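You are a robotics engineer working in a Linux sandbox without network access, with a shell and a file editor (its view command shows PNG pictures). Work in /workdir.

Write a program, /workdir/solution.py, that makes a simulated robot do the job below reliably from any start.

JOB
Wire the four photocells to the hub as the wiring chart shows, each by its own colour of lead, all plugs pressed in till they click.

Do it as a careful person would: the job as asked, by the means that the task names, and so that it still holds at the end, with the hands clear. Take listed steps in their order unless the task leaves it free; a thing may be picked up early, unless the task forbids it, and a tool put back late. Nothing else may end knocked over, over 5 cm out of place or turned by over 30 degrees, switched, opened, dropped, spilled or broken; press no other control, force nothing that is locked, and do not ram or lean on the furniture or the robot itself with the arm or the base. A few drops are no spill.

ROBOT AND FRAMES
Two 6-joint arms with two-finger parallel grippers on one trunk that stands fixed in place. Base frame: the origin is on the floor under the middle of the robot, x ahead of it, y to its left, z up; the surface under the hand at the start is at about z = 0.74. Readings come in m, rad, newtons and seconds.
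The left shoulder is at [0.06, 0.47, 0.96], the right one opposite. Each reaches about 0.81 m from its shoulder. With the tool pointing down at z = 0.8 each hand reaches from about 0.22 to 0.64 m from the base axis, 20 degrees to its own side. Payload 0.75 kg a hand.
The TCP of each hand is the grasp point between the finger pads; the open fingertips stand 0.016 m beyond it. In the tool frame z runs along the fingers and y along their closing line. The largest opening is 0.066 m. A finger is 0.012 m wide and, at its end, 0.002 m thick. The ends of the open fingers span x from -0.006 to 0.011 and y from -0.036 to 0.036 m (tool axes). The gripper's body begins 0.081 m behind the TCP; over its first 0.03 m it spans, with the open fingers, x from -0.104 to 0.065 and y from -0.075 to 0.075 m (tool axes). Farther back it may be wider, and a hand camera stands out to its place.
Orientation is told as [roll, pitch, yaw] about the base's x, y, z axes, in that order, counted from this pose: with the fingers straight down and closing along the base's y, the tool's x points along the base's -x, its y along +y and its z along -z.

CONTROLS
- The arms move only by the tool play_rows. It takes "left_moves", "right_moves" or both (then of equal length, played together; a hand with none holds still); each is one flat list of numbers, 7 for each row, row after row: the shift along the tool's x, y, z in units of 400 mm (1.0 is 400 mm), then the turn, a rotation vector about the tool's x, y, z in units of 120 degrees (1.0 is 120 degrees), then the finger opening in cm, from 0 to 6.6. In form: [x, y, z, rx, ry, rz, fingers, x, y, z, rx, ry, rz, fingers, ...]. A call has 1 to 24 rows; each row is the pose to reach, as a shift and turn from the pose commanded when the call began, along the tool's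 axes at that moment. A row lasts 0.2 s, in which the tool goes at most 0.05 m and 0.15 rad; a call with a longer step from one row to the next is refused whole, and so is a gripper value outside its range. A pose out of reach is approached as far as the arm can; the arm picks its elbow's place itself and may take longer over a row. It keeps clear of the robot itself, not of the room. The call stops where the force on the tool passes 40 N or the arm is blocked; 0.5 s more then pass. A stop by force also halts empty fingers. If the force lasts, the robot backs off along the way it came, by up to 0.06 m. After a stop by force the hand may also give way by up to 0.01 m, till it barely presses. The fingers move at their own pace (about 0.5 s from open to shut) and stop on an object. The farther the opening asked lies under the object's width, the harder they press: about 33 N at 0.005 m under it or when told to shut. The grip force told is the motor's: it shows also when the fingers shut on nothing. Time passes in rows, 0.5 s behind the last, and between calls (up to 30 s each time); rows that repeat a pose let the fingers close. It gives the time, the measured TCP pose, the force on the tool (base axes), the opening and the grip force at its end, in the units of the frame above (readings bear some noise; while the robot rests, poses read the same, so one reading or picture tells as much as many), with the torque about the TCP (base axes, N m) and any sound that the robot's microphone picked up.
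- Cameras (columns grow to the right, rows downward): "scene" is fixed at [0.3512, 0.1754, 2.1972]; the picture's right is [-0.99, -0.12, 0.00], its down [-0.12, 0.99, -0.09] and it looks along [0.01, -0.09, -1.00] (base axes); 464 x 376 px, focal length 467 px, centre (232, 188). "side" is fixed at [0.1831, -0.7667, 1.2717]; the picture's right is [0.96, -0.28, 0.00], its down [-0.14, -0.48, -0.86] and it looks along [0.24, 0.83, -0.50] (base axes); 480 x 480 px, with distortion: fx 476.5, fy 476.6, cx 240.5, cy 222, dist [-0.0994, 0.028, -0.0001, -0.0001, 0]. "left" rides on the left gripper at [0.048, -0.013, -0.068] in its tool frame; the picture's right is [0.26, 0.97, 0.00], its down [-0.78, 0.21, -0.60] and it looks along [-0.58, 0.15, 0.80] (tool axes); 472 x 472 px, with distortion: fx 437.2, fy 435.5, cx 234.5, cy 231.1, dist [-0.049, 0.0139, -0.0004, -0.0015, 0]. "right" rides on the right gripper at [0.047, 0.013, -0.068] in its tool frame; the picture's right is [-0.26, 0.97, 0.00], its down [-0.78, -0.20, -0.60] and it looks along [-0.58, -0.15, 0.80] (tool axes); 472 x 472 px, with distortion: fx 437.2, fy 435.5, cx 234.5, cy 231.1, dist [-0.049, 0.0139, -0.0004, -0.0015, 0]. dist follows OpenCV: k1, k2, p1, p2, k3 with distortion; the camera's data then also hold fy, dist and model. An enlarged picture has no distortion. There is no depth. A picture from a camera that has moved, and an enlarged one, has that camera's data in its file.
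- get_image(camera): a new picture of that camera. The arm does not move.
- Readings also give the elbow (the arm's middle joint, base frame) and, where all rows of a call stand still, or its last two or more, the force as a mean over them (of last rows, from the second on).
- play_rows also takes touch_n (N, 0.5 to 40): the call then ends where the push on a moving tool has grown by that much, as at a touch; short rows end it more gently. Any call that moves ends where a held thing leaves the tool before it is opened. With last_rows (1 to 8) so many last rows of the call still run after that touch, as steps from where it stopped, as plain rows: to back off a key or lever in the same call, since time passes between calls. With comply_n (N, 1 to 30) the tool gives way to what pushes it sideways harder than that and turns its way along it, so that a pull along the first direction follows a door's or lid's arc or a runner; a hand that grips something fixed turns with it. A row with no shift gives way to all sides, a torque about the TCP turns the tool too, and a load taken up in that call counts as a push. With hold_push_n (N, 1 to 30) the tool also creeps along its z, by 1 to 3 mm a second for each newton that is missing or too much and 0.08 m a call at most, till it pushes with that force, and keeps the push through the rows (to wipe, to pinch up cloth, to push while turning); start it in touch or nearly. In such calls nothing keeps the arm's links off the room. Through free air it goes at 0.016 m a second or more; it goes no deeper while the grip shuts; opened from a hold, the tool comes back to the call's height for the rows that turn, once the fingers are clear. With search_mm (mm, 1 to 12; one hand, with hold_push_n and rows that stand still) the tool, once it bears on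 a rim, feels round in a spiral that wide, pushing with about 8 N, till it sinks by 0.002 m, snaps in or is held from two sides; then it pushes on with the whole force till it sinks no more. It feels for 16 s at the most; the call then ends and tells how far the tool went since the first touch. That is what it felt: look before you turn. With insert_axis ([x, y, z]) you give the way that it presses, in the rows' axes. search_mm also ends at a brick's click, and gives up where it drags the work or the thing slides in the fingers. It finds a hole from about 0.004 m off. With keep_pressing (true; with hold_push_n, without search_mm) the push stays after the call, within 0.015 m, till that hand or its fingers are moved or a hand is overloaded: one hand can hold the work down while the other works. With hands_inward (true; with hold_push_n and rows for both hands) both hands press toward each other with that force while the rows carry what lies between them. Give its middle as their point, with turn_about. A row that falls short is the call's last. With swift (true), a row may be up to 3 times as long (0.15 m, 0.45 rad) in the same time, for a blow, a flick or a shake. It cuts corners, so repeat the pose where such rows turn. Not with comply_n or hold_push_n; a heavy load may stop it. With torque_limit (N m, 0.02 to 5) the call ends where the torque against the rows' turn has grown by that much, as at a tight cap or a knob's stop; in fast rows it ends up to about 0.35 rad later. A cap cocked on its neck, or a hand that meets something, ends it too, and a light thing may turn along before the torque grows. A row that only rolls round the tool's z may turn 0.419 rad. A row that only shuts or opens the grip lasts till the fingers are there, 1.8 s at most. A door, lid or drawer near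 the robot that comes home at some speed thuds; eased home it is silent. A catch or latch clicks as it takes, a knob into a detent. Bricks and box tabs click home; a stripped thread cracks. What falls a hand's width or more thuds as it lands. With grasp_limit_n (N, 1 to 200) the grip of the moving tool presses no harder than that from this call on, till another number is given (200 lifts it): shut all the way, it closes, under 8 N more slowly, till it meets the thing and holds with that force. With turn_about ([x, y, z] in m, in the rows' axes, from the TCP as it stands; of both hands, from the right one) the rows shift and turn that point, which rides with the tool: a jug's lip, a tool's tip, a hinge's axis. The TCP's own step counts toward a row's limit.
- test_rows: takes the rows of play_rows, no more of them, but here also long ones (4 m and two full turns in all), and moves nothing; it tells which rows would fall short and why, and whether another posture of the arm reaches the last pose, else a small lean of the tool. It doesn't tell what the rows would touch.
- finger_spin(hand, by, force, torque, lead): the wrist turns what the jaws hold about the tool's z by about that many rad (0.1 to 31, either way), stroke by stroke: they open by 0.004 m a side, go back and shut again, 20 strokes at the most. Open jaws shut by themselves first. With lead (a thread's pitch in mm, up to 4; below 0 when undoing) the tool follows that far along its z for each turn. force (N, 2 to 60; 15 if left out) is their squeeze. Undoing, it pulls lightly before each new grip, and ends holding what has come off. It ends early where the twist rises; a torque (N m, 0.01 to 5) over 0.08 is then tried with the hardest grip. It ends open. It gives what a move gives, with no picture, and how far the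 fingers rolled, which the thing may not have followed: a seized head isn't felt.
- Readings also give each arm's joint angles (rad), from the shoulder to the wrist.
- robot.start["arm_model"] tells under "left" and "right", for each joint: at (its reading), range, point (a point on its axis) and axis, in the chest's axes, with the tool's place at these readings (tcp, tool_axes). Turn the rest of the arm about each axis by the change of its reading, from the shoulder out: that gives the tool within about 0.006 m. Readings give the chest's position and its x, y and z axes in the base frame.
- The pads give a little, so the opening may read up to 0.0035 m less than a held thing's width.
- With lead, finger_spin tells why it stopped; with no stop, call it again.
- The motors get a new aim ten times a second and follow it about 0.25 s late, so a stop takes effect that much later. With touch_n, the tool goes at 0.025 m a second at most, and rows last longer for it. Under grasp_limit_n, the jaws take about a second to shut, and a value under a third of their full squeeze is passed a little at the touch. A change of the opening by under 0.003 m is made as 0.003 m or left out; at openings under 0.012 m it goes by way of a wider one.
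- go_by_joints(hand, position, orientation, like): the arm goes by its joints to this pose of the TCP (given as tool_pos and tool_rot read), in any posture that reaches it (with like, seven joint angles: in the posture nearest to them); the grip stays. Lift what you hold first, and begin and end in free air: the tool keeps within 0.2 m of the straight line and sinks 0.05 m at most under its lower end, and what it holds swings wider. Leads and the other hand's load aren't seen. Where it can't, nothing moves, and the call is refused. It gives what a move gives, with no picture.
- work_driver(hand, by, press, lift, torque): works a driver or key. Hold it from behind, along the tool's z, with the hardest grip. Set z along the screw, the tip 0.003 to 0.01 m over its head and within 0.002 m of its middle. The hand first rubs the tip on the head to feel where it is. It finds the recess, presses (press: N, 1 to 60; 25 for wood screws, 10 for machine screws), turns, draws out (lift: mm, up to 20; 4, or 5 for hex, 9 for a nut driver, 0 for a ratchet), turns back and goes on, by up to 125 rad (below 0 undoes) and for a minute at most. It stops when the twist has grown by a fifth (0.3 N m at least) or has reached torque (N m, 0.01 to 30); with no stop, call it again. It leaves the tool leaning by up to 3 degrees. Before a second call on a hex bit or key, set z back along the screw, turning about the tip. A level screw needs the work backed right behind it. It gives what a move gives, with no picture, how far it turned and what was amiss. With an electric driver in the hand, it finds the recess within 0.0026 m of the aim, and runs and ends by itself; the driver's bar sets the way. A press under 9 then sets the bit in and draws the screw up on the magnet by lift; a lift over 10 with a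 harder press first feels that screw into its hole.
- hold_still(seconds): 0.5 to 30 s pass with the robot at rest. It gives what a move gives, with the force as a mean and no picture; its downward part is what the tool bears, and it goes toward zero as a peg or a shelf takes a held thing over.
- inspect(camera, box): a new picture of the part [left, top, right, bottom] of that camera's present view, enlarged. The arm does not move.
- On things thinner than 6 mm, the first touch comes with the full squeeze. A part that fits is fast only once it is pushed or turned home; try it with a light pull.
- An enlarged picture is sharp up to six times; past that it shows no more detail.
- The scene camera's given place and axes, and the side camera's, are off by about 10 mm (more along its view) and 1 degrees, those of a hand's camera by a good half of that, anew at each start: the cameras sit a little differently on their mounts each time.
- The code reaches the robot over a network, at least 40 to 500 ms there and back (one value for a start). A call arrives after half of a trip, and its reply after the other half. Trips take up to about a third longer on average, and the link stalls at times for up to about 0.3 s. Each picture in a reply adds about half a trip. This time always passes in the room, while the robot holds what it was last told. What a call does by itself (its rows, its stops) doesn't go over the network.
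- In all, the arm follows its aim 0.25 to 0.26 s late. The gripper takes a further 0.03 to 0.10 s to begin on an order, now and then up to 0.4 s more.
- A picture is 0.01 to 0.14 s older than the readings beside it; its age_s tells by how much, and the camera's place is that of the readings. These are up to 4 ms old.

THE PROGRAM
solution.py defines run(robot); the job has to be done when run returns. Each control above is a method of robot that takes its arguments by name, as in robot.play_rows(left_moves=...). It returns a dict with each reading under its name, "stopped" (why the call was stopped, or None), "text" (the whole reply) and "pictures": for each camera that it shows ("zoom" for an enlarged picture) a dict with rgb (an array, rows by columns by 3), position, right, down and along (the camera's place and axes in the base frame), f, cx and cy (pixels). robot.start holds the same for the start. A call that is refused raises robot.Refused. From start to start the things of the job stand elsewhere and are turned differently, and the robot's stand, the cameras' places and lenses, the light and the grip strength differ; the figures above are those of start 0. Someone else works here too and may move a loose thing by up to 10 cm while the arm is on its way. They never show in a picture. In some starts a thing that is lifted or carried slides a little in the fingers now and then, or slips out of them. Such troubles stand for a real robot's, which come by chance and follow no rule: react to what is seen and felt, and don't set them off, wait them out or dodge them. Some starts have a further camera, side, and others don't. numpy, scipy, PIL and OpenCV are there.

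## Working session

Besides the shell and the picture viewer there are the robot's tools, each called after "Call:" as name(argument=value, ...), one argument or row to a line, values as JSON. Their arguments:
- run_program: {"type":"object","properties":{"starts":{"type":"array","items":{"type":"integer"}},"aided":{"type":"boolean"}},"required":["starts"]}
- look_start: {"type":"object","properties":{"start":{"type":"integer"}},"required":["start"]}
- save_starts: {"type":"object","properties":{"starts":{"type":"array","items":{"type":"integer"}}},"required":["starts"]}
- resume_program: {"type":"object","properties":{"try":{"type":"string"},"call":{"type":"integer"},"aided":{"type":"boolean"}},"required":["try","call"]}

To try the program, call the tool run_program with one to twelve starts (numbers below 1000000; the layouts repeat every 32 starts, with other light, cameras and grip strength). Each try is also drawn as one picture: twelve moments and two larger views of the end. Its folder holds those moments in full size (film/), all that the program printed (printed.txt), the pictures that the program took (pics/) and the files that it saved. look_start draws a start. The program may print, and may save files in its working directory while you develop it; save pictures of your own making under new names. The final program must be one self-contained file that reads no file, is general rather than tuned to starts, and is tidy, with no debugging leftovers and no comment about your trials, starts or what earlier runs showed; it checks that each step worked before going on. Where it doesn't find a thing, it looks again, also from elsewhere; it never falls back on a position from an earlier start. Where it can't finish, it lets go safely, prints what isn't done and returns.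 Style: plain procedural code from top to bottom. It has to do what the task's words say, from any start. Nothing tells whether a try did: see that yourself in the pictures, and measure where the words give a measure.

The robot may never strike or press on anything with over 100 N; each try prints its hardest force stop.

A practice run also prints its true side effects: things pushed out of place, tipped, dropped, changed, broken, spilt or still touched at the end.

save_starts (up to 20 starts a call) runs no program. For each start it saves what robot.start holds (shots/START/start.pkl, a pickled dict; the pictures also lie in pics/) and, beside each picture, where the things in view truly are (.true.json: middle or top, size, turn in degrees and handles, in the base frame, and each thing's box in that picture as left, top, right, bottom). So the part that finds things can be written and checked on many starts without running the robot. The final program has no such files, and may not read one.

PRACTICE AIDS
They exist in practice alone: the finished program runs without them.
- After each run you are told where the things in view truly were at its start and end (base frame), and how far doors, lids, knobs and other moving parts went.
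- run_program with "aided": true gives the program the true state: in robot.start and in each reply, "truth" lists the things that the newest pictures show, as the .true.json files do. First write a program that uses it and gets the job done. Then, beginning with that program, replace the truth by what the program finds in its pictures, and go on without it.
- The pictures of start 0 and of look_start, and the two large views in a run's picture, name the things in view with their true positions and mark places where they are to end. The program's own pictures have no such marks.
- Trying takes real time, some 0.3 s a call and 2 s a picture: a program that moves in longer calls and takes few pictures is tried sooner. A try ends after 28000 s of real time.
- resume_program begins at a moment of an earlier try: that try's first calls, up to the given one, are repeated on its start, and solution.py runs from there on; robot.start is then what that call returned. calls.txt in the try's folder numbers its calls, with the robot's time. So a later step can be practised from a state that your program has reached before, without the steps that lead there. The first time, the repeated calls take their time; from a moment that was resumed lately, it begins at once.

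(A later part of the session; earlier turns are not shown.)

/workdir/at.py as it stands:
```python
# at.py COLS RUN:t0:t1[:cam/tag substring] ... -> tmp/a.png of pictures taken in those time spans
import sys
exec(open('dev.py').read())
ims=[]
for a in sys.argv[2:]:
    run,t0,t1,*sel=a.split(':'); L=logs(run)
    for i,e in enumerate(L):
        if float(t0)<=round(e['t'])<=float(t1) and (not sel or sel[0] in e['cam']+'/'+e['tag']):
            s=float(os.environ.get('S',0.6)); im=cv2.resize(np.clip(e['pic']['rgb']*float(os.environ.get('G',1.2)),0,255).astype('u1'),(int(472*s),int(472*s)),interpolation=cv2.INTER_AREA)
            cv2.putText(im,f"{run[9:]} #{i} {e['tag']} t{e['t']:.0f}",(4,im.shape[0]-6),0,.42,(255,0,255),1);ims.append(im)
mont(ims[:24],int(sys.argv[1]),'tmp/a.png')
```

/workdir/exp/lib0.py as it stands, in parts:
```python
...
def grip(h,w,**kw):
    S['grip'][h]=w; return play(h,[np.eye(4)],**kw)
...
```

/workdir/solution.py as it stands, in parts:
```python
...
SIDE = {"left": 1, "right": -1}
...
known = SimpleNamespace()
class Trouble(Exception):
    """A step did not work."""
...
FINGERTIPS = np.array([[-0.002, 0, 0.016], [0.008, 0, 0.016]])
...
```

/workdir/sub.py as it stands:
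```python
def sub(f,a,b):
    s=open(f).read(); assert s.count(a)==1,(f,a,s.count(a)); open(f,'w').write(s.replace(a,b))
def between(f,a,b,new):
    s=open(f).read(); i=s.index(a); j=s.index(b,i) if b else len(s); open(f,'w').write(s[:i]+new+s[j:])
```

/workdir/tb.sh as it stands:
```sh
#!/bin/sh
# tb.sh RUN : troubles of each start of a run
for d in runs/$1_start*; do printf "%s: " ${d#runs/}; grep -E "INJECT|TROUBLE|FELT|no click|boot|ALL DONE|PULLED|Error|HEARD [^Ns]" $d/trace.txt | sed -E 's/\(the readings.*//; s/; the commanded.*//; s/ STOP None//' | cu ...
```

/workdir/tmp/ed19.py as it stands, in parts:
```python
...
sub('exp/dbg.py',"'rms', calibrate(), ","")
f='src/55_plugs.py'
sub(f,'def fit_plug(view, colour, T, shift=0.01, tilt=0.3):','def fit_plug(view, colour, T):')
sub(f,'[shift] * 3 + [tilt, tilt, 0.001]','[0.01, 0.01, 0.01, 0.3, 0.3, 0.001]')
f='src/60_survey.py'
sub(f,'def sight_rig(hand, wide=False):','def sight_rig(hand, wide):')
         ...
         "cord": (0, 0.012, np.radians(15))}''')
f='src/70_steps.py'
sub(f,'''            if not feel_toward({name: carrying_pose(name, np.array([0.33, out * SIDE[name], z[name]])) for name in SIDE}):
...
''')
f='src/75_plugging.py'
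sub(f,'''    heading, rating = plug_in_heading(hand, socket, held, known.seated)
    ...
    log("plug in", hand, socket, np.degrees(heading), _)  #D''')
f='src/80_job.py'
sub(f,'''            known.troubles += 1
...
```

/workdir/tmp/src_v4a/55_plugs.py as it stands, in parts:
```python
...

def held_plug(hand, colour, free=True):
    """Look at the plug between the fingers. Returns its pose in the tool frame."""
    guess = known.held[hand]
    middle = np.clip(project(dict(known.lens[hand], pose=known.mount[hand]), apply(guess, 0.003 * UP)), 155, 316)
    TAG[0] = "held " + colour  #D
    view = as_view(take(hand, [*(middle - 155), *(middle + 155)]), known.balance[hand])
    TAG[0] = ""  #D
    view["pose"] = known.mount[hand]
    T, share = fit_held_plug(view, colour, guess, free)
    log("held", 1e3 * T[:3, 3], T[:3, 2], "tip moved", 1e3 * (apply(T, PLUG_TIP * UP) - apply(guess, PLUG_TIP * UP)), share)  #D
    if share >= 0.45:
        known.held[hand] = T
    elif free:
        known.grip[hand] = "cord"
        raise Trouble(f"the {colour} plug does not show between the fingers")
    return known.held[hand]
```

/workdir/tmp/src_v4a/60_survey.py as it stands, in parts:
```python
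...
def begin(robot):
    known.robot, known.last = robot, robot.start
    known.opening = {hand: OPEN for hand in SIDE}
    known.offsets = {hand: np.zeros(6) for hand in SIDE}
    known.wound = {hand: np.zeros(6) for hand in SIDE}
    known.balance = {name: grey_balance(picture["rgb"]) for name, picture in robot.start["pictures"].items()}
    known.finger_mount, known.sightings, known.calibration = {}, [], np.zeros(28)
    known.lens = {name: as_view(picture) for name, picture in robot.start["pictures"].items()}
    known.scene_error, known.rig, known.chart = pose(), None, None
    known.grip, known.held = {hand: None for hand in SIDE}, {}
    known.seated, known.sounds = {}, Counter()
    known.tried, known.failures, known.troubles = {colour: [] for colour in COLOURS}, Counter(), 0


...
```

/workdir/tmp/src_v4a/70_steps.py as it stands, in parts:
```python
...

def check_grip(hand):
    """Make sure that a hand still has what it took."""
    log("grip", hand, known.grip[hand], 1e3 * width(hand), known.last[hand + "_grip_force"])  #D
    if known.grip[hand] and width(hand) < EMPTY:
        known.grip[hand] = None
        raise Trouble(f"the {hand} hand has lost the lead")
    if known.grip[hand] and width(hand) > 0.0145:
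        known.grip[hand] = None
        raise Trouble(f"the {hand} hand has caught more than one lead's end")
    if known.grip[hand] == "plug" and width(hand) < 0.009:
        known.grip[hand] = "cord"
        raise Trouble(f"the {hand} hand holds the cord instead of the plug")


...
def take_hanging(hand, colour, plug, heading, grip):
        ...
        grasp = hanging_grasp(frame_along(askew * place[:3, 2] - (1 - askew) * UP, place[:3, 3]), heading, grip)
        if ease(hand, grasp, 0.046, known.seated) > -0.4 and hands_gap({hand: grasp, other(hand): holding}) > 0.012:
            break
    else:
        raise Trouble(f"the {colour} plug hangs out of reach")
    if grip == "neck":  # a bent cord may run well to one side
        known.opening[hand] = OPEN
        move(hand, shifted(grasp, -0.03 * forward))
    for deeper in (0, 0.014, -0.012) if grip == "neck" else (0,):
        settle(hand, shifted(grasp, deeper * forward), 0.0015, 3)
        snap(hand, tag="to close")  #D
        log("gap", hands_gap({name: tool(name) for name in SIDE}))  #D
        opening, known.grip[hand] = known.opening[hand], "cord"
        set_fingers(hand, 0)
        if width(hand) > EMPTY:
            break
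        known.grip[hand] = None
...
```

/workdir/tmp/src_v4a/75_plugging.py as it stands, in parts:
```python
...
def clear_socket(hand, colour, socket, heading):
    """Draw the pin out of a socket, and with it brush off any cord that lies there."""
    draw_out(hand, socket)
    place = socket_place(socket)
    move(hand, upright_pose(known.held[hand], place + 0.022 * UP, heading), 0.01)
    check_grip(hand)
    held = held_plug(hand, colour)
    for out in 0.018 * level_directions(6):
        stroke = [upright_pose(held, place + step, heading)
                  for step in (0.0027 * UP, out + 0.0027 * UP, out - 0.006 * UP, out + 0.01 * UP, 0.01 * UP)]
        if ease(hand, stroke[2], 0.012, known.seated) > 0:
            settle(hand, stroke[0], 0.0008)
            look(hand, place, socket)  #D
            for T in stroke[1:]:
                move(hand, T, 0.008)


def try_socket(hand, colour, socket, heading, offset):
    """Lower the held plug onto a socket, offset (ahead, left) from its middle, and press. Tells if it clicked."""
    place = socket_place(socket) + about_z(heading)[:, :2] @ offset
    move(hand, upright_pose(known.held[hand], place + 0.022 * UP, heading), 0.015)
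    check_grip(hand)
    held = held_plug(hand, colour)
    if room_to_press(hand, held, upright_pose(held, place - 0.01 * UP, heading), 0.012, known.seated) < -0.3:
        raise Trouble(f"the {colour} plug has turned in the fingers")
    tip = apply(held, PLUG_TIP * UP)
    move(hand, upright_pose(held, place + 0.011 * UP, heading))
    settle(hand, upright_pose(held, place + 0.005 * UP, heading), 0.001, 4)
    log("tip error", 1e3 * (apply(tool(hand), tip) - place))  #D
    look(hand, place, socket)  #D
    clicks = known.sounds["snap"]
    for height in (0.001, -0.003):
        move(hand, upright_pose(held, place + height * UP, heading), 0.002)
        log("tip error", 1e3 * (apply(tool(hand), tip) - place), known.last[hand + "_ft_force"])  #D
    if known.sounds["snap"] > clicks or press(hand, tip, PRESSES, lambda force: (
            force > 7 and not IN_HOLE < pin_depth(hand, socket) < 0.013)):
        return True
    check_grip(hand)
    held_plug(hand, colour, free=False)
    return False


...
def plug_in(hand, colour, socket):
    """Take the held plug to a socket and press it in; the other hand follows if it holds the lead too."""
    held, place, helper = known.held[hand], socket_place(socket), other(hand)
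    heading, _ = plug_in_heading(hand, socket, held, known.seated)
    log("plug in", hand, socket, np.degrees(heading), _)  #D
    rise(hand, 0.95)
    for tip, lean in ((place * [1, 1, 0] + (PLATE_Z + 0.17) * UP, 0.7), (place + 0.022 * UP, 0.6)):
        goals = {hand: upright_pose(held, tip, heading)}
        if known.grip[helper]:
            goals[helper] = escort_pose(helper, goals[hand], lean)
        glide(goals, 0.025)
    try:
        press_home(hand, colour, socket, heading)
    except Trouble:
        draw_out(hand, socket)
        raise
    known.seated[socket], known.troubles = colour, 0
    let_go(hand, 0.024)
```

```bash
cd /workdir && export PYTHONPATH=$PYTHONPATH:. && sed -n 108,127p runs/057_start170/trace.txt | cut -c1-220; awk '$2>=360 && $2<=456' runs/057_start170/calls.txt | tr '\n' '|'; S=0.6 python at.py 5 057_start170:305:456
```

```text
309 STEP green ['left', 'right'] {'left': 'neck', 'right': 'plug'} ['port 1']
309 held [ 5.272   0.6686 11.2737] [ 0.7792 -0.0115  0.6267] tip moved [0.1532 0.3822 0.2347] 0.769
309 hold 0.008 0.693
318 plug in right port 1 85.0 0.693
322 grip right plug 11.5 33.0
322 held [ 1.8206 -0.723   9.1934] [ 0.5429 -0.0109  0.8397] tip moved [-9.3591 -1.3777  3.2464] 0.293
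322 TROUBLE the green plug does not show between the fingers
324 grip left None 65.8 0.2
324 grip right cord 11.5 32.7
324 STEP green ['left', 'right'] {'left': None, 'right': 'cord'} ['port 1']
342 lay [0.3636 0.047  0.7463] [0. 1. 0.]
364 STEP green ['left', 'right'] {'left': None, 'right': None} ['port 1']
402 grip right plug 11.8 32.5
438 HEARD None STOP stopped in row 5 (right hand): the arm was blocked; the commanded pose is now the measured one
438 TROUBLE stopped in row 5 (right hand): the arm was blocked; the commanded pose is now the measured one
439 grip left None 65.8 0.0
439 grip right None 11.5 33.3
453 STEP green ['left', 'right'] {'left': None, 'right': None} ['port 1']
493 grip right plug 11.5 32.7
504 HEARD pop STOP None
210 364.5 s play_rows|211 364.8 s inspect|212 365.0 s inspect|213 365.2 s inspect|214 367.4 s play_rows|215 367.5 s get_image|216 369.1 s play_rows|217 369.2 s get_image|218 371.3 s play_rows|219 371.5 s get_image|220 373.2 s play_rows|221 373.3 s get_image|222 375.7 s play_rows|223 375.8 s get_image|224 379.7 s play_rows|225 381.3 s play_rows|226 381.5 s get_image|227 383.0 s play_rows|228 383.1 s get_image|229 385.3 s play_rows|230 385.4 s get_image|231 387.0 s play_rows|232 387.1 s get_image|233 389.4 s play_rows|234 389.5 s get_image|235 393.2 s play_rows|236 397.7 s play_rows|237 399.0 s play_rows|238 400.2 s play_rows|239 401.0 s play_rows|240 402.1 s play_rows|241 404.9 s play_rows|242 407.7 s play_rows|243 410.5 s play_rows|244 413.3 s play_rows|245 416.3 s play_rows|246 419.1 s play_rows|247 421.9 s play_rows|248 424.7 s play_rows|249 427.6 s play_rows|250 430.4 s play_rows|251 433.2 s play_rows|252 436.0 s play_rows|253 437.5 s play_rows|254 437.6 s inspect|255 438.8 s hold_still|256 439.8 s play_rows|257 449.1 s play_rows|258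 453.4 s play_rows|259 453.7 s inspect|260 453.9 s inspect|261 454.1 s inspect|
```

View /workdir/tmp/a.png

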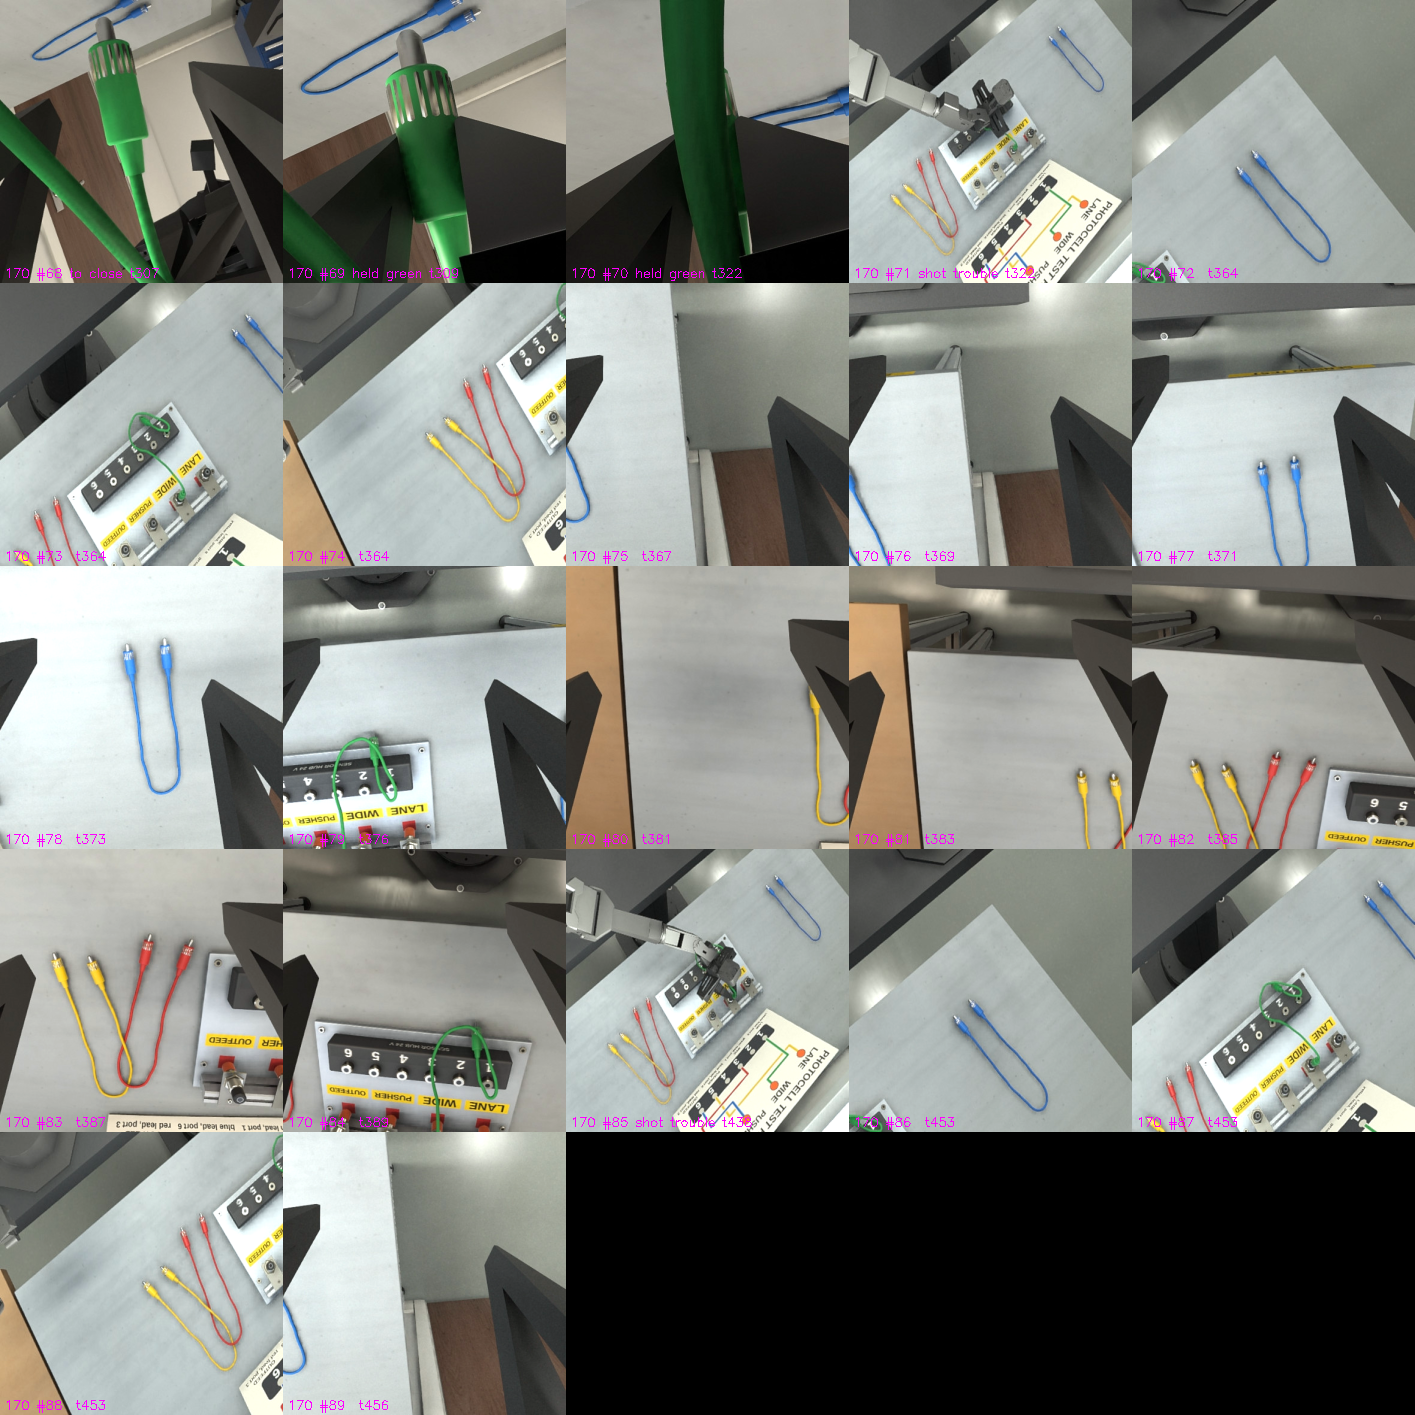

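```bash
cd /workdir && python - <<'E'
import glob,re,numpy as np
allv=[]
for d in sorted(glob.glob('runs/057_start*')+glob.glob('runs/041_start*')):
    L=open(d+'/trace.txt').read().split('\n'); out={'left':[],'right':[]}
    for i,l in enumerate(L):
        if ' hold ' in l:
            st=[x for x in L[:i] if ' STEP ' in x]
            m=re.search(r"'left': '?(\w+)'?, 'right': '?(\w+)",st[-1]); h='left' if m[1]=='plug' else 'right'
            v=float(l.split()[2])*1e3
            prev=re.search(r"'left': '?(\w+)'?, 'right': '?(\w+)",st[-2]).groups() if len(st)>1 else ('None','None')
            kind='t' if prev==('None','None') or prev[h=='right']=='plug' else 'f' if st[-1].count("port")==1 and re.search('LANE|WIDE|PUSHER|OUTFEED',st[-1]) else 'n'
            out[h].append(f'{v:.0f}{kind}'); allv.append((kind,v))
    print(d[5:],'L',' '.join(out['left']),'| R',' '.join(out['right']))
for k in 'fnt':
    v=np.array([b for a,b in allv if a==k]); print(k,len(v),v.mean().round(1),v.std().round(1),np.sum(v<=3),np.sum(v>=11))
E
```

```text
041_start115 L 7f 8n 8f 9n 6t 7n | R 8f 6n
041_start44 L 9f 5n | R 7f 7n 8f 5n 6t 7n
041_start45 L 6f 9n | R 7f 7n 7f 5n 7t 7n
041_start68 L 9f 8n 7f 7n | R 6f 7n 6f 5n
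041_start70 L 11f 8n | R 6f 5n 8t 6n 7t 5n
041_start74 L 6f | R 7f 5n 9f 4n 7t 7n 7t
041_start75 L 6f 7n 5f 7n | R 6f 6n 6f 6n
041_start83 L 9f 10n 9t 9n 7t 9t 7n | R 9f 7n
041_start94 L 6t 7n 8f 7n | R 8f 4n
041_start95 L 10t 12n | R 6f 8n 7f 6n 5t 9n 6t 7n
057_start164 L 7f 7n 6t 6n | R 9f 8n 6f 3n
057_start166 L 7t 7n 6f 5n | R 8f 6n 6t 8n
057_start170 L 9f | R 6f 2n 8n 3t 6f 8n 5f 4n 4t 2n 2n 1n 7n 7t
057_start171 L 5f 5n 12f 7n | R 9f 8n 10f 5n
057_start176 L 7t 6n 7t 7n 6f 8n | R 17f 8n
057_start179 L 7f 9n 7f 8n 6t 7n | R 7f 8n
057_start184 L 6t 7n 7t 7n 5f 3n 8n | R 6t 2n 2n 7n
057_start187 L 8f 9n | R 6f 7n 8f 5n 9f 8n
057_start190 L 7t 6n 7f 8n 6f 4n | R 8f 6n
057_start191 L 10f 10n | R 6f 5n 8f 7n 7t 9n
f 57 7.5 2.0 0 3
n 86 6.5 2.0 8 1
t 28 6.6 1.4 1 0
```

```bash
cd /workdir && export PYTHONPATH=$PYTHONPATH:. && cat > tmp/ed20.py <<'E'
from sub import *
f='src/55_plugs.py'
sub(f,'''def held_plug(hand, colour, free=True):
    """Look at the plug between the fingers. Returns its pose in the tool frame."""''','''def see_held_plug(hand, colour, free=True):
    """Look at the plug between the fingers and note its pose in the tool frame. Tells whether it shows."""''')
between(f,'    if share >= 0.45:',None,'''    if share >= 0.45:
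        known.held[hand] = T
    return share >= 0.45
''')
f='src/75_plugging.py'
sub(f,'''    check_grip(hand)
    held = held_plug(hand, colour)
    for out''','''    check_grip(hand)
    see_held_plug(hand, colour)
    held = known.held[hand]
    for out''')
sub(f,'''    check_grip(hand)
    held = held_plug(hand, colour)
    if room''','''    check_grip(hand)
    see_held_plug(hand, colour)  # where a cord hides it now, it is taken to lie as last seen
    held = known.held[hand]
    if room''')
sub(f,'    held_plug(hand, colour, free=False)','    see_held_plug(hand, colour, free=False)')
sub(f,'''    known.seated[socket], known.troubles = colour, 0
''','''    known.seated[socket], known.troubles, known.deeper[hand] = colour, 0, 0
''')
f='src/80_job.py'
sub(f,'''    held = held_plug(hand, colour)
    reach = max(np.cross(FINGERTIPS - held[:3, 3], held[:3, 2])[:, 1])
''','''    if not see_held_plug(hand, colour):
        known.grip[hand] = "cord"
        raise Trouble(f"the {colour} plug does not show between the fingers")
    held = known.held[hand]
    reach = max(np.cross(FINGERTIPS - held[:3, 3], held[:3, 2])[:, 1])
    known.deeper[hand] = 0.004 * (reach <= 0.003)  # what the next grasp is to make up for
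''')
sub('src/75_plugging.py','''    known.seated[socket], known.troubles, known.deeper[hand] = colour, 0, 0
''','''    known.seated[socket], known.troubles = colour, 0
''')
sub('src/70_steps.py','if grip == "neck" else (0,):','if grip == "neck" else (known.deeper[hand],):')
sub('src/60_survey.py','''    known.grip, known.held = {hand: None for hand in SIDE}, {}
''','''    known.grip, known.held, known.deeper = dict.fromkeys(SIDE), {}, dict.fromkeys(SIDE, 0)
''')
E
python tmp/ed20.py && ./build.sh && python lint.py | grep -v "shadows .* [xyzk]$"; grep -n "held_plug(" solution.py; ./build.sh exp/job.py
```

```text
2049 solution.py
{'rig_guess': 2, 'lens': 2}
899:def fit_held_plug(view, colour, guess, free):
920:def see_held_plug(hand, colour, free=True):
926:    T, share = fit_held_plug(view, colour, guess, free)
1786:    see_held_plug(hand, colour)
1802:    see_held_plug(hand, colour)  # where a cord hides it now, it is taken to lie as last seen
1816:    see_held_plug(hand, colour, free=False)
1869:    if not see_held_plug(hand, colour):
2189 solution.py
```

Call:
run_program(
  starts=[160,161,162,163,165,167,168,169,172,173,174],
)

```text
start 160: the program ran to its end; ended at 1168 s after 692 calls; force stops 0; side effects: none; picture: runs/058_start160/film.png
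truly, at the start (base frame, m): yellow lead middle [0.463, -0.377, 0.743]; yellow plug middle [0.349, -0.318, 0.746], turned -106.0 degrees; yellow plug middle [0.335, -0.365, 0.746], turned -106.0 degrees; green lead middle [0.386, 0.276, 0.743]; green plug middle [0.289, 0.343, 0.746], turned -130.0 degrees; green plug middle [0.258, 0.306, 0.746], turned -130.0 degrees; blue lead middle [0.521, 0.461, 0.743]; blue plug middle [0.396, 0.489, 0.746], turned -92.0 degrees; blue plug middle [0.394, 0.441, 0.746], turned -92.0 degrees; red lead middle [0.373, -0.105, 0.743]; red plug middle [0.277, -0.038, 0.746], turned -58.0 degrees; red plug middle [0.303, -0.078, 0.746], turned -58.0 degrees
truly, at the end (base frame, m): yellow lead middle [0.398, 0.137, 0.86]; yellow plug middle [0.4, 0.023, 0.801], turned 57.0 degrees; yellow plug middle [0.512, 0.191, 0.837], turned 89.0 degrees; green lead middle [0.478, 0.127, 0.834]; green plug middle [0.512, 0.117, 0.837], turned -95.0 degrees; green plug middle [0.4, 0.174, 0.802], turned 91.0 degrees; blue lead middle [0.446, -0.023, 0.822]; blue plug middle [0.4, -0.015, 0.801], turned -136.0 degrees; blue plug middle [0.512, 0.044, 0.838], turned -74.0 degrees; red lead middle [0.479, 0.077, 0.869]; red plug middle [0.512, -0.031, 0.837], turned -118.0 degrees; red plug middle [0.401, 0.099, 0.802], turned -4.0 degrees; short belt module middle [0.325, -0.72, 0.747], turned -91.0 degrees; long belt module middle [0.235, -0.735, 0.747], turned -88.0 degrees; long belt module middle [0.415, -0.735, 0.747], turned -91.0 degrees; short belt module middle [0.235, -0.835, 0.747], turned -88.0 degrees
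All four photocells are wired; each plug clicked home.

start 161: the program ran to its end; ended at 1000 s after 562 calls; force stops 0; side effects: none; picture: runs/058_start161/film.png
truly, at the start (base frame, m): yellow lead middle [0.35, -0.313, 0.744]; yellow plug middle [0.229, -0.296, 0.746], turned -89.0 degrees; yellow plug middle [0.219, -0.343, 0.746], turned -83.0 degrees; green lead middle [0.35, 0.241, 0.743]; green plug middle [0.222, 0.23, 0.746], turned -74.0 degrees; green plug middle [0.235, 0.184, 0.746], turned -74.0 degrees; blue lead middle [0.387, 0.338, 0.743]; blue plug middle [0.26, 0.325, 0.746], turned -74.0 degrees; blue plug middle [0.274, 0.279, 0.746], turned -74.0 degrees; red lead middle [0.388, -0.255, 0.744]; red plug middle [0.269, -0.207, 0.746], turned -101.0 degrees; red plug middle [0.261, -0.255, 0.746], turned -101.0 degrees; wiring chart middle [0.651, 0.111, 0.873], turned -89.0 degrees
truly, at the end (base frame, m): yellow lead middle [0.366, 0.082, 0.908]; yellow plug middle [0.462, 0.141, 0.838], turned -135.0 degrees; yellow plug middle [0.35, -0.026, 0.802], turned -87.0 degrees; green lead middle [0.383, 0.038, 0.832]; green plug middle [0.35, 0.125, 0.802], turned -94.0 degrees; green plug middle [0.462, 0.067, 0.837], turned -68.0 degrees; blue lead middle [0.406, -0.08, 0.821]; blue plug middle [0.35, -0.065, 0.803], turned -126.0 degrees; blue plug middle [0.462, -0.006, 0.838], turned -65.0 degrees; red lead middle [0.408, 0.034, 0.844]; red plug middle [0.351, 0.049, 0.802], turned 62.0 degrees; red plug middle [0.462, -0.08, 0.837], turned 108.0 degrees; short belt module middle [0.275, -0.77, 0.747], turned -91.0 degrees; long belt module middle [0.185, -0.785, 0.747], turned -88.0 degrees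; long belt module middle [0.365, -0.785, 0.747], turned -91.0 degrees; long belt module middle [0.275, -0.885, 0.747], turned -93.0 degrees
All four photocells are wired; each plug clicked home.

start 162: the program ran to its end; ended at 961 s after 611 calls; force stops 0; side effects: none; picture: runs/058_start162/film.png
truly, at the start (base frame, m): yellow lead middle [0.364, -0.3, 0.743]; yellow plug middle [0.271, -0.211, 0.746], turned -123.0 degrees; yellow plug middle [0.245, -0.251, 0.746], turned -123.0 degrees; green lead middle [0.496, 0.397, 0.743]; green plug middle [0.368, 0.389, 0.746], turned -76.0 degrees; green plug middle [0.38, 0.343, 0.746], turned -76.0 degrees; blue lead middle [0.497, 0.497, 0.743]; blue plug middle [0.37, 0.507, 0.746], turned -83.0 degrees; blue plug middle [0.375, 0.459, 0.746], turned -83.0 degrees; red lead middle [0.476, -0.158, 0.743]; red plug middle [0.387, -0.067, 0.746], turned -125.0 degrees; red plug middle [0.359, -0.106, 0.746], turned -125.0 degrees; wiring chart middle [0.642, 0.092, 0.873], turned -86.0 degrees
truly, at the end (base frame, m): yellow lead middle [0.349, 0.187, 0.872]; yellow plug middle [0.35, 0.074, 0.801], turned 62.0 degrees; yellow plug middle [0.462, 0.241, 0.837], turned 73.0 degrees; green lead middle [0.422, 0.238, 0.841]; green plug middle [0.35, 0.225, 0.802], turned 9.0 degrees; green plug middle [0.462, 0.167, 0.838], turned -108.0 degrees; blue lead middle [0.403, 0.011, 0.832]; blue plug middle [0.462, 0.093, 0.838], turned 76.0 degrees; blue plug middle [0.35, 0.035, 0.801], turned 122.0 degrees; red lead middle [0.4, 0.119, 0.828]; red plug middle [0.462, 0.019, 0.837], turned -83.0 degrees; red plug middle [0.35, 0.15, 0.802], turned -60.0 degrees; short belt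 module middle [0.275, -0.67, 0.747], turned -91.0 degrees; long belt module middle [0.365, -0.685, 0.747], turned -91.0 degrees; long belt module middle [0.275, -0.785, 0.747], turned -93.0 degrees; short belt module middle [0.365, -0.785, 0.747], turned -93.0 degrees
All four photocells are wired; each plug clicked home.

start 163: the program ran to its end; ended at 1095 s after 594 calls; force stops 0; side effects: none; picture: runs/058_start163/film.png
truly, at the start (base frame, m): yellow lead middle [0.533, -0.315, 0.743]; yellow plug middle [0.408, -0.341, 0.746], turned -67.0 degrees; yellow plug middle [0.426, -0.385, 0.746], turned -67.0 degrees; green lead middle [0.508, 0.339, 0.743]; green plug middle [0.384, 0.307, 0.746], turned -64.0 degrees; green plug middle [0.405, 0.264, 0.746], turned -64.0 degrees; blue lead middle [0.387, 0.343, 0.743]; blue plug middle [0.275, 0.344, 0.746], turned -103.0 degrees; blue plug middle [0.264, 0.298, 0.746], turned -103.0 degrees; red lead middle [0.517, -0.192, 0.743]; red plug middle [0.393, -0.162, 0.746], turned -92.0 degrees; red plug middle [0.391, -0.21, 0.746], turned -92.0 degrees; wiring chart middle [0.697, 0.067, 0.873], turned -85.0 degrees
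truly, at the end (base frame, m): yellow lead middle [0.399, 0.09, 0.878]; yellow plug middle [0.4, -0.027, 0.801], turned 67.0 degrees; yellow plug middle [0.512, 0.141, 0.837], turned 68.0 degrees; green lead middle [0.412, 0.054, 0.836]; green plug middle [0.512, 0.067, 0.838], turned 77.0 degrees; green plug middle [0.4, 0.125, 0.801], turned 114.0 degrees; blue lead middle [0.418, -0.024, 0.833]; blue plug middle [0.4, -0.065, 0.801], turned 169.0 degrees; blue plug middle [0.512, -0.007, 0.837], turned 77.0 degrees; red lead middle [0.487, 0.02, 0.844]; red plug middle [0.4, 0.049, 0.802], turned 145.0 degrees; red plug middle [0.512, -0.081, 0.838], turned -17.0 degrees; short belt module middle [0.325, -0.77, 0.747], turned -91.0 degrees; long belt module middle [0.235, -0.785, 0.747], turned -88.0 degrees; long belt module middle [0.415, -0.785, 0.747], turned -91.0 degrees; short belt module middle [0.235, -0.885, 0.747], turned -88.0 degrees
All four photocells are wired; each plug clicked home.

start 165: the program ran to its end; ended at 1097 s after 704 calls; force stops 0; side effects: none; picture: runs/058_start165/film.png
truly, at the start (base frame, m): yellow lead middle [0.474, -0.29, 0.743]; yellow plug middle [0.347, -0.269, 0.746], turned -89.0 degrees; yellow plug middle [0.348, -0.317, 0.746], turned -89.0 degrees; green lead middle [0.34, 0.164, 0.743]; green plug middle [0.241, 0.142, 0.746], turned -101.0 degrees; green plug middle [0.232, 0.095, 0.746], turned -101.0 degrees; blue lead middle [0.338, 0.239, 0.743]; blue plug middle [0.234, 0.27, 0.746], turned -123.0 degrees; blue plug middle [0.208, 0.23, 0.746], turned -123.0 degrees; red lead middle [0.352, -0.127, 0.761]; red plug middle [0.237, -0.161, 0.746], turned -67.0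 degrees; red plug middle [0.256, -0.205, 0.746], turned -67.0 degrees; wiring chart middle [0.679, -0.093, 0.873], turned -90.0 degrees
truly, at the end (base frame, m): yellow lead middle [0.353, 0.037, 0.893]; yellow plug middle [0.35, -0.077, 0.802], turned 45.0 degrees; yellow plug middle [0.462, 0.091, 0.837], turned 65.0 degrees; green lead middle [0.409, 0.099, 0.852]; green plug middle [0.462, 0.017, 0.838], turned -100.0 degrees; green plug middle [0.35, 0.075, 0.801], turned 76.0 degrees; blue lead middle [0.365, -0.064, 0.828]; blue plug middle [0.35, -0.115, 0.802], turned -134.0 degrees; blue plug middle [0.462, -0.057, 0.838], turned 66.0 degrees; red lead middle [0.444, -0.016, 0.873]; red plug middle [0.351, -0.001, 0.802], turned -72.0 degrees; red plug middle [0.462, -0.131, 0.838], turned -7.0 degrees; long belt module middle [0.365, -0.835, 0.747], turned -91.0 degrees
All four photocells are wired; each plug clicked home.

start 167: the program ran to its end; ended at 996 s after 567 calls; force stops 0; side effects: none; picture: runs/058_start167/film.png
truly, at the start (base frame, m): yellow lead middle [0.395, -0.539, 0.743]; yellow plug middle [0.302, -0.451, 0.746], turned -122.0 degrees; yellow plug middle [0.276, -0.492, 0.746], turned -122.0 degrees; green lead middle [0.396, 0.105, 0.745]; green plug middle [0.286, 0.074, 0.746], turned -81.0 degrees; green plug middle [0.294, 0.026, 0.746], turned -81.0 degrees; blue lead middle [0.478, 0.223, 0.743]; blue plug middle [0.368, 0.289, 0.746], turned -110.0 degrees; blue plug middle [0.352, 0.244, 0.746], turned -110.0 degrees; red lead middle [0.436, -0.264, 0.743]; red plug middle [0.307, -0.291, 0.746], turned -53.0 degrees; red plug middle [0.336, -0.329, 0.746], turned -53.0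 degrees; wiring chart middle [0.712, -0.163, 0.873], turned -91.0 degrees
truly, at the end (base frame, m): yellow lead middle [0.402, -0.025, 0.845]; yellow plug middle [0.4, -0.127, 0.801], turned 95.0 degrees; yellow plug middle [0.512, 0.041, 0.837], turned 72.0 degrees; green lead middle [0.445, -0.052, 0.881]; green plug middle [0.512, -0.033, 0.838], turned -172.0 degrees; green plug middle [0.4, 0.025, 0.801], turned 22.0 degrees; blue lead middle [0.462, -0.187, 0.835]; blue plug middle [0.4, -0.165, 0.802], turned -79.0 degrees; blue plug middle [0.512, -0.107, 0.838], turned -87.0 degrees; red lead middle [0.48, -0.096, 0.833]; red plug middle [0.4, -0.051, 0.801], turned 43.0 degrees; red plug middle [0.512, -0.181, 0.838], turned -32.0 degrees; short belt module middle [0.325, -0.87, 0.747], turned -91.0 degrees; long belt module middle [0.235, -0.885, 0.747], turned -88.0 degrees; long belt module middle [0.415, -0.885, 0.747], turned -91.0 degrees
All four photocells are wired; each plug clicked home.

start 168: the program ran to its end; ended at 1063 s after 561 calls; force stops 0; side effects: none; picture: runs/058_start168/film.png
truly, at the start (base frame, m): yellow lead middle [0.333, -0.386, 0.743]; yellow plug middle [0.217, -0.342, 0.746], turned -102.0 degrees; yellow plug middle [0.203, -0.385, 0.746], turned -99.0 degrees; green lead middle [0.454, 0.213, 0.743]; green plug middle [0.326, 0.217, 0.746], turned -81.0 degrees; green plug middle [0.333, 0.17, 0.746], turned -81.0 degrees; blue lead middle [0.499, 0.364, 0.743]; blue plug middle [0.371, 0.361, 0.746], turned -78.0 degrees; blue plug middle [0.381, 0.314, 0.746], turned -78.0 degrees; red lead middle [0.35, -0.285, 0.743]; red plug middle [0.223, -0.241, 0.746], turned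 -107.0 degrees; red plug middle [0.231, -0.286, 0.746], turned -100.0 degrees; wiring chart middle [0.662, -0.061, 0.873], turned -93.0 degrees
truly, at the end (base frame, m): yellow lead middle [0.45, -0.038, 0.875]; yellow plug middle [0.462, 0.091, 0.837], turned -162.0 degrees; yellow plug middle [0.351, -0.077, 0.801], turned -144.0 degrees; green lead middle [0.376, -0.01, 0.836]; green plug middle [0.35, 0.075, 0.801], turned -117.0 degrees; green plug middle [0.462, 0.017, 0.837], turned -62.0 degrees; blue lead middle [0.391, -0.126, 0.823]; blue plug middle [0.462, -0.057, 0.839], turned 52.0 degrees; blue plug middle [0.35, -0.115, 0.801], turned 110.0 degrees; red lead middle [0.461, -0.036, 0.884]; red plug middle [0.462, -0.131, 0.837], turned -68.0 degrees; red plug middle [0.351, -0.001, 0.801], turned 97.0 degrees; short belt module middle [0.275, -0.82, 0.747], turned -91.0 degrees; long belt module middle [0.185, -0.835, 0.747], turned -88.0 degrees; long belt module middle [0.365, -0.835, 0.747], turned -91.0 degrees
All four photocells are wired; each plug clicked home.

start 169: the program ran to its end; ended at 952 s after 608 calls; force stops 0; side effects: none; picture: runs/058_start169/film.png
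truly, at the start (base frame, m): yellow lead middle [0.434, -0.446, 0.743]; yellow plug middle [0.332, -0.37, 0.746], turned -116.0 degrees; yellow plug middle [0.311, -0.413, 0.746], turned -116.0 degrees; green lead middle [0.491, 0.339, 0.743]; green plug middle [0.363, 0.332, 0.746], turned -76.0 degrees; green plug middle [0.375, 0.285, 0.746], turned -76.0 degrees; blue lead middle [0.37, 0.353, 0.743]; blue plug middle [0.274, 0.364, 0.746], turned -125.0 degrees; blue plug middle [0.246, 0.325, 0.746], turned -125.0 degrees; red lead middle [0.433, -0.188, 0.743]; red plug middle [0.315, -0.241, 0.746], turned -52.0 degrees; red plug middle [0.345, -0.279, 0.746], turned -52.0 degrees
truly, at the end (base frame, m): yellow lead middle [0.348, 0.089, 0.864]; yellow plug middle [0.351, -0.027, 0.802], turned 50.0 degrees; yellow plug middle [0.462, 0.141, 0.838], turned 72.0 degrees; green lead middle [0.371, 0.043, 0.832]; green plug middle [0.462, 0.067, 0.838], turned 82.0 degrees; green plug middle [0.35, 0.125, 0.801], turned 133.0 degrees; blue lead middle [0.439, -0.086, 0.834]; blue plug middle [0.462, -0.007, 0.837], turned 104.0 degrees; blue plug middle [0.35, -0.065, 0.802], turned 105.0 degrees; red lead middle [0.423, 0.038, 0.851]; red plug middle [0.462, -0.081, 0.837], turned -130.0 degrees; red plug middle [0.349, 0.049, 0.803], turned -28.0 degrees; short belt module middle [0.275, -0.77, 0.747], turned -91.0 degrees; long belt module middle [0.185, -0.785, 0.747], turned -88.0 degrees; long belt module middle [0.365, -0.785, 0.747], turned -91.0 degrees; short belt module middle [0.447, -0.885, 0.747], turned -87.0 degrees
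Trying again with the yellow lead: the hanging yellow plug is out of sight.
All four photocells are wired; each plug clicked home.

start 172: the program ran to its end; ended at 909 s after 567 calls; force stops 0; side effects: none; picture: runs/058_start172/film.png
truly, at the start (base frame, m): yellow lead middle [0.414, -0.465, 0.743]; yellow plug middle [0.301, -0.405, 0.746], turned -107.0 degrees; yellow plug middle [0.287, -0.451, 0.746], turned -107.0 degrees; green lead middle [0.4, 0.259, 0.743]; green plug middle [0.277, 0.222, 0.746], turned -63.0 degrees; green plug middle [0.299, 0.18, 0.746], turned -63.0 degrees; blue lead middle [0.44, 0.421, 0.743]; blue plug middle [0.317, 0.387, 0.746], turned -63.0 degrees; blue plug middle [0.338, 0.344, 0.746], turned -63.0 degrees; red lead middle [0.396, -0.264, 0.743]; red plug middle [0.269, -0.26, 0.746], turned -81.0 degrees; red plug middle [0.276, -0.307, 0.746], turned -81.0 degrees
truly, at the end (base frame, m): yellow lead middle [0.349, -0.009, 0.871]; yellow plug middle [0.35, -0.126, 0.802], turned 40.0 degrees; yellow plug middle [0.462, 0.041, 0.837], turned 64.0 degrees; green lead middle [0.365, -0.054, 0.837]; green plug middle [0.462, -0.033, 0.838], turned 77.0 degrees; green plug middle [0.35, 0.025, 0.802], turned 112.0 degrees; blue lead middle [0.407, -0.179, 0.828]; blue plug middle [0.462, -0.107, 0.837], turned 61.0 degrees; blue plug middle [0.35, -0.165, 0.803], turned 173.0 degrees; red lead middle [0.444, -0.08, 0.841]; red plug middle [0.35, -0.051, 0.801], turned -164.0 degrees; red plug middle [0.462, -0.181, 0.838], turned -23.0 degrees; short belt module middle [0.275, -0.87, 0.747], turned -91.0 degrees; long belt module middle [0.365, -0.885, 0.747], turned -91.0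 degrees
All four photocells are wired; each plug clicked home.

start 173: the program ran to its end; ended at 899 s after 563 calls; force stops 0; side effects: none; picture: runs/058_start173/film.png
truly, at the start (base frame, m): yellow lead middle [0.376, -0.386, 0.743]; yellow plug middle [0.288, -0.293, 0.746], turned -125.0 degrees; yellow plug middle [0.26, -0.333, 0.746], turned -125.0 degrees; green lead middle [0.44, 0.215, 0.743]; green plug middle [0.338, 0.268, 0.746], turned -128.0 degrees; green plug middle [0.309, 0.23, 0.746], turned -128.0 degrees; blue lead middle [0.542, 0.32, 0.743]; blue plug middle [0.435, 0.39, 0.746], turned -112.0 degrees; blue plug middle [0.417, 0.345, 0.746], turned -112.0 degrees; red lead middle [0.398, -0.16, 0.743]; red plug middle [0.267, -0.166, 0.746], turned -69.0 degrees; red plug middle [0.284, -0.211, 0.746], turned -69.0 degrees
truly, at the end (base frame, m): yellow lead middle [0.5, 0.018, 0.887]; yellow plug middle [0.512, 0.141, 0.838], turned -160.0 degrees; yellow plug middle [0.4, -0.027, 0.801], turned -98.0 degrees; green lead middle [0.459, 0.131, 0.825]; green plug middle [0.4, 0.125, 0.801], turned -156.0 degrees; green plug middle [0.512, 0.067, 0.838], turned 49.0 degrees; blue lead middle [0.441, -0.075, 0.822]; blue plug middle [0.512, -0.007, 0.837], turned 61.0 degrees; blue plug middle [0.399, -0.065, 0.801], turned 110.0 degrees; red lead middle [0.484, 0.01, 0.83]; red plug middle [0.401, 0.049, 0.802], turned 131.0 degrees; red plug middle [0.512, -0.081, 0.837], turned -20.0 degrees; short belt module middle [0.325, -0.77, 0.747], turned -91.0 degrees; long belt module middle [0.235, -0.785, 0.747], turned -88.0 degrees; long belt module middle [0.415, -0.785, 0.747], turned -91.0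 degrees; short belt module middle [0.235, -0.885, 0.747], turned -88.0 degrees
All four photocells are wired; each plug clicked home.

start 174: the program ran to its end; ended at 937 s after 558 calls; force stops 0; side effects: none; picture: runs/058_start174/film.png
truly, at the start (base frame, m): yellow lead middle [0.472, -0.282, 0.743]; yellow plug middle [0.357, -0.329, 0.746], turned -61.0 degrees; yellow plug middle [0.376, -0.369, 0.746], turned -56.0 degrees; green lead middle [0.421, 0.387, 0.745]; green plug middle [0.301, 0.348, 0.746], turned -64.0 degrees; green plug middle [0.321, 0.305, 0.746], turned -62.0 degrees; blue lead middle [0.435, 0.463, 0.744]; blue plug middle [0.303, 0.458, 0.746], turned -79.0 degrees; blue plug middle [0.323, 0.412, 0.746], turned -80.0 degrees; red lead middle [0.423, -0.175, 0.743]; red plug middle [0.325, -0.089, 0.746], turned -121.0 degrees; red plug middle [0.305, -0.133, 0.746], turned -120.0 degrees; wiring chart middle [0.731, 0.12, 0.873], turned -90.0 degrees
truly, at the end (base frame, m): yellow lead middle [0.398, 0.138, 0.869]; yellow plug middle [0.399, 0.023, 0.802], turned 73.0 degrees; yellow plug middle [0.512, 0.191, 0.838], turned 74.0 degrees; green lead middle [0.468, 0.198, 0.851]; green plug middle [0.401, 0.175, 0.802], turned 104.0 degrees; green plug middle [0.512, 0.117, 0.837], turned -112.0 degrees; blue lead middle [0.442, -0.019, 0.822]; blue plug middle [0.401, -0.015, 0.802], turned -146.0 degrees; blue plug middle [0.512, 0.044, 0.838], turned -69.0 degrees; red lead middle [0.449, 0.067, 0.823]; red plug middle [0.512, -0.031, 0.837], turned -125.0 degrees; red plug middle [0.4, 0.099, 0.801], turned -18.0 degrees; short belt module middle [0.325, -0.72, 0.747], turned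 -91.0 degrees; long belt module middle [0.235, -0.735, 0.747], turned -88.0 degrees; long belt module middle [0.415, -0.735, 0.747], turned -91.0 degrees; short belt module middle [0.235, -0.835, 0.747], turned -88.0 degrees
All four photocells are wired; each plug clicked home.
```

```bash
cd /workdir; cp -r src tmp/src_v4b; ./tb.sh 058; du -sh runs; df -h /workdir | tail -1
```

```text
058_start160: 1168 ALL DONE|
058_start161: 999 ALL DONE|
058_start162: 961 ALL DONE|
058_start163: 1095 ALL DONE|
058_start165: 1097 ALL DONE|
058_start167: 996 ALL DONE|
058_start168: 1062 ALL DONE|
058_start169: 847 TROUBLE the hanging yellow plug is out of sight|952 ALL DONE|
058_start172: 909 ALL DONE|
058_start173: 899 ALL DONE|
058_start174: 936 ALL DONE|
8.6G	runs
/dev/vda        252G   11G   71G  13% /
```

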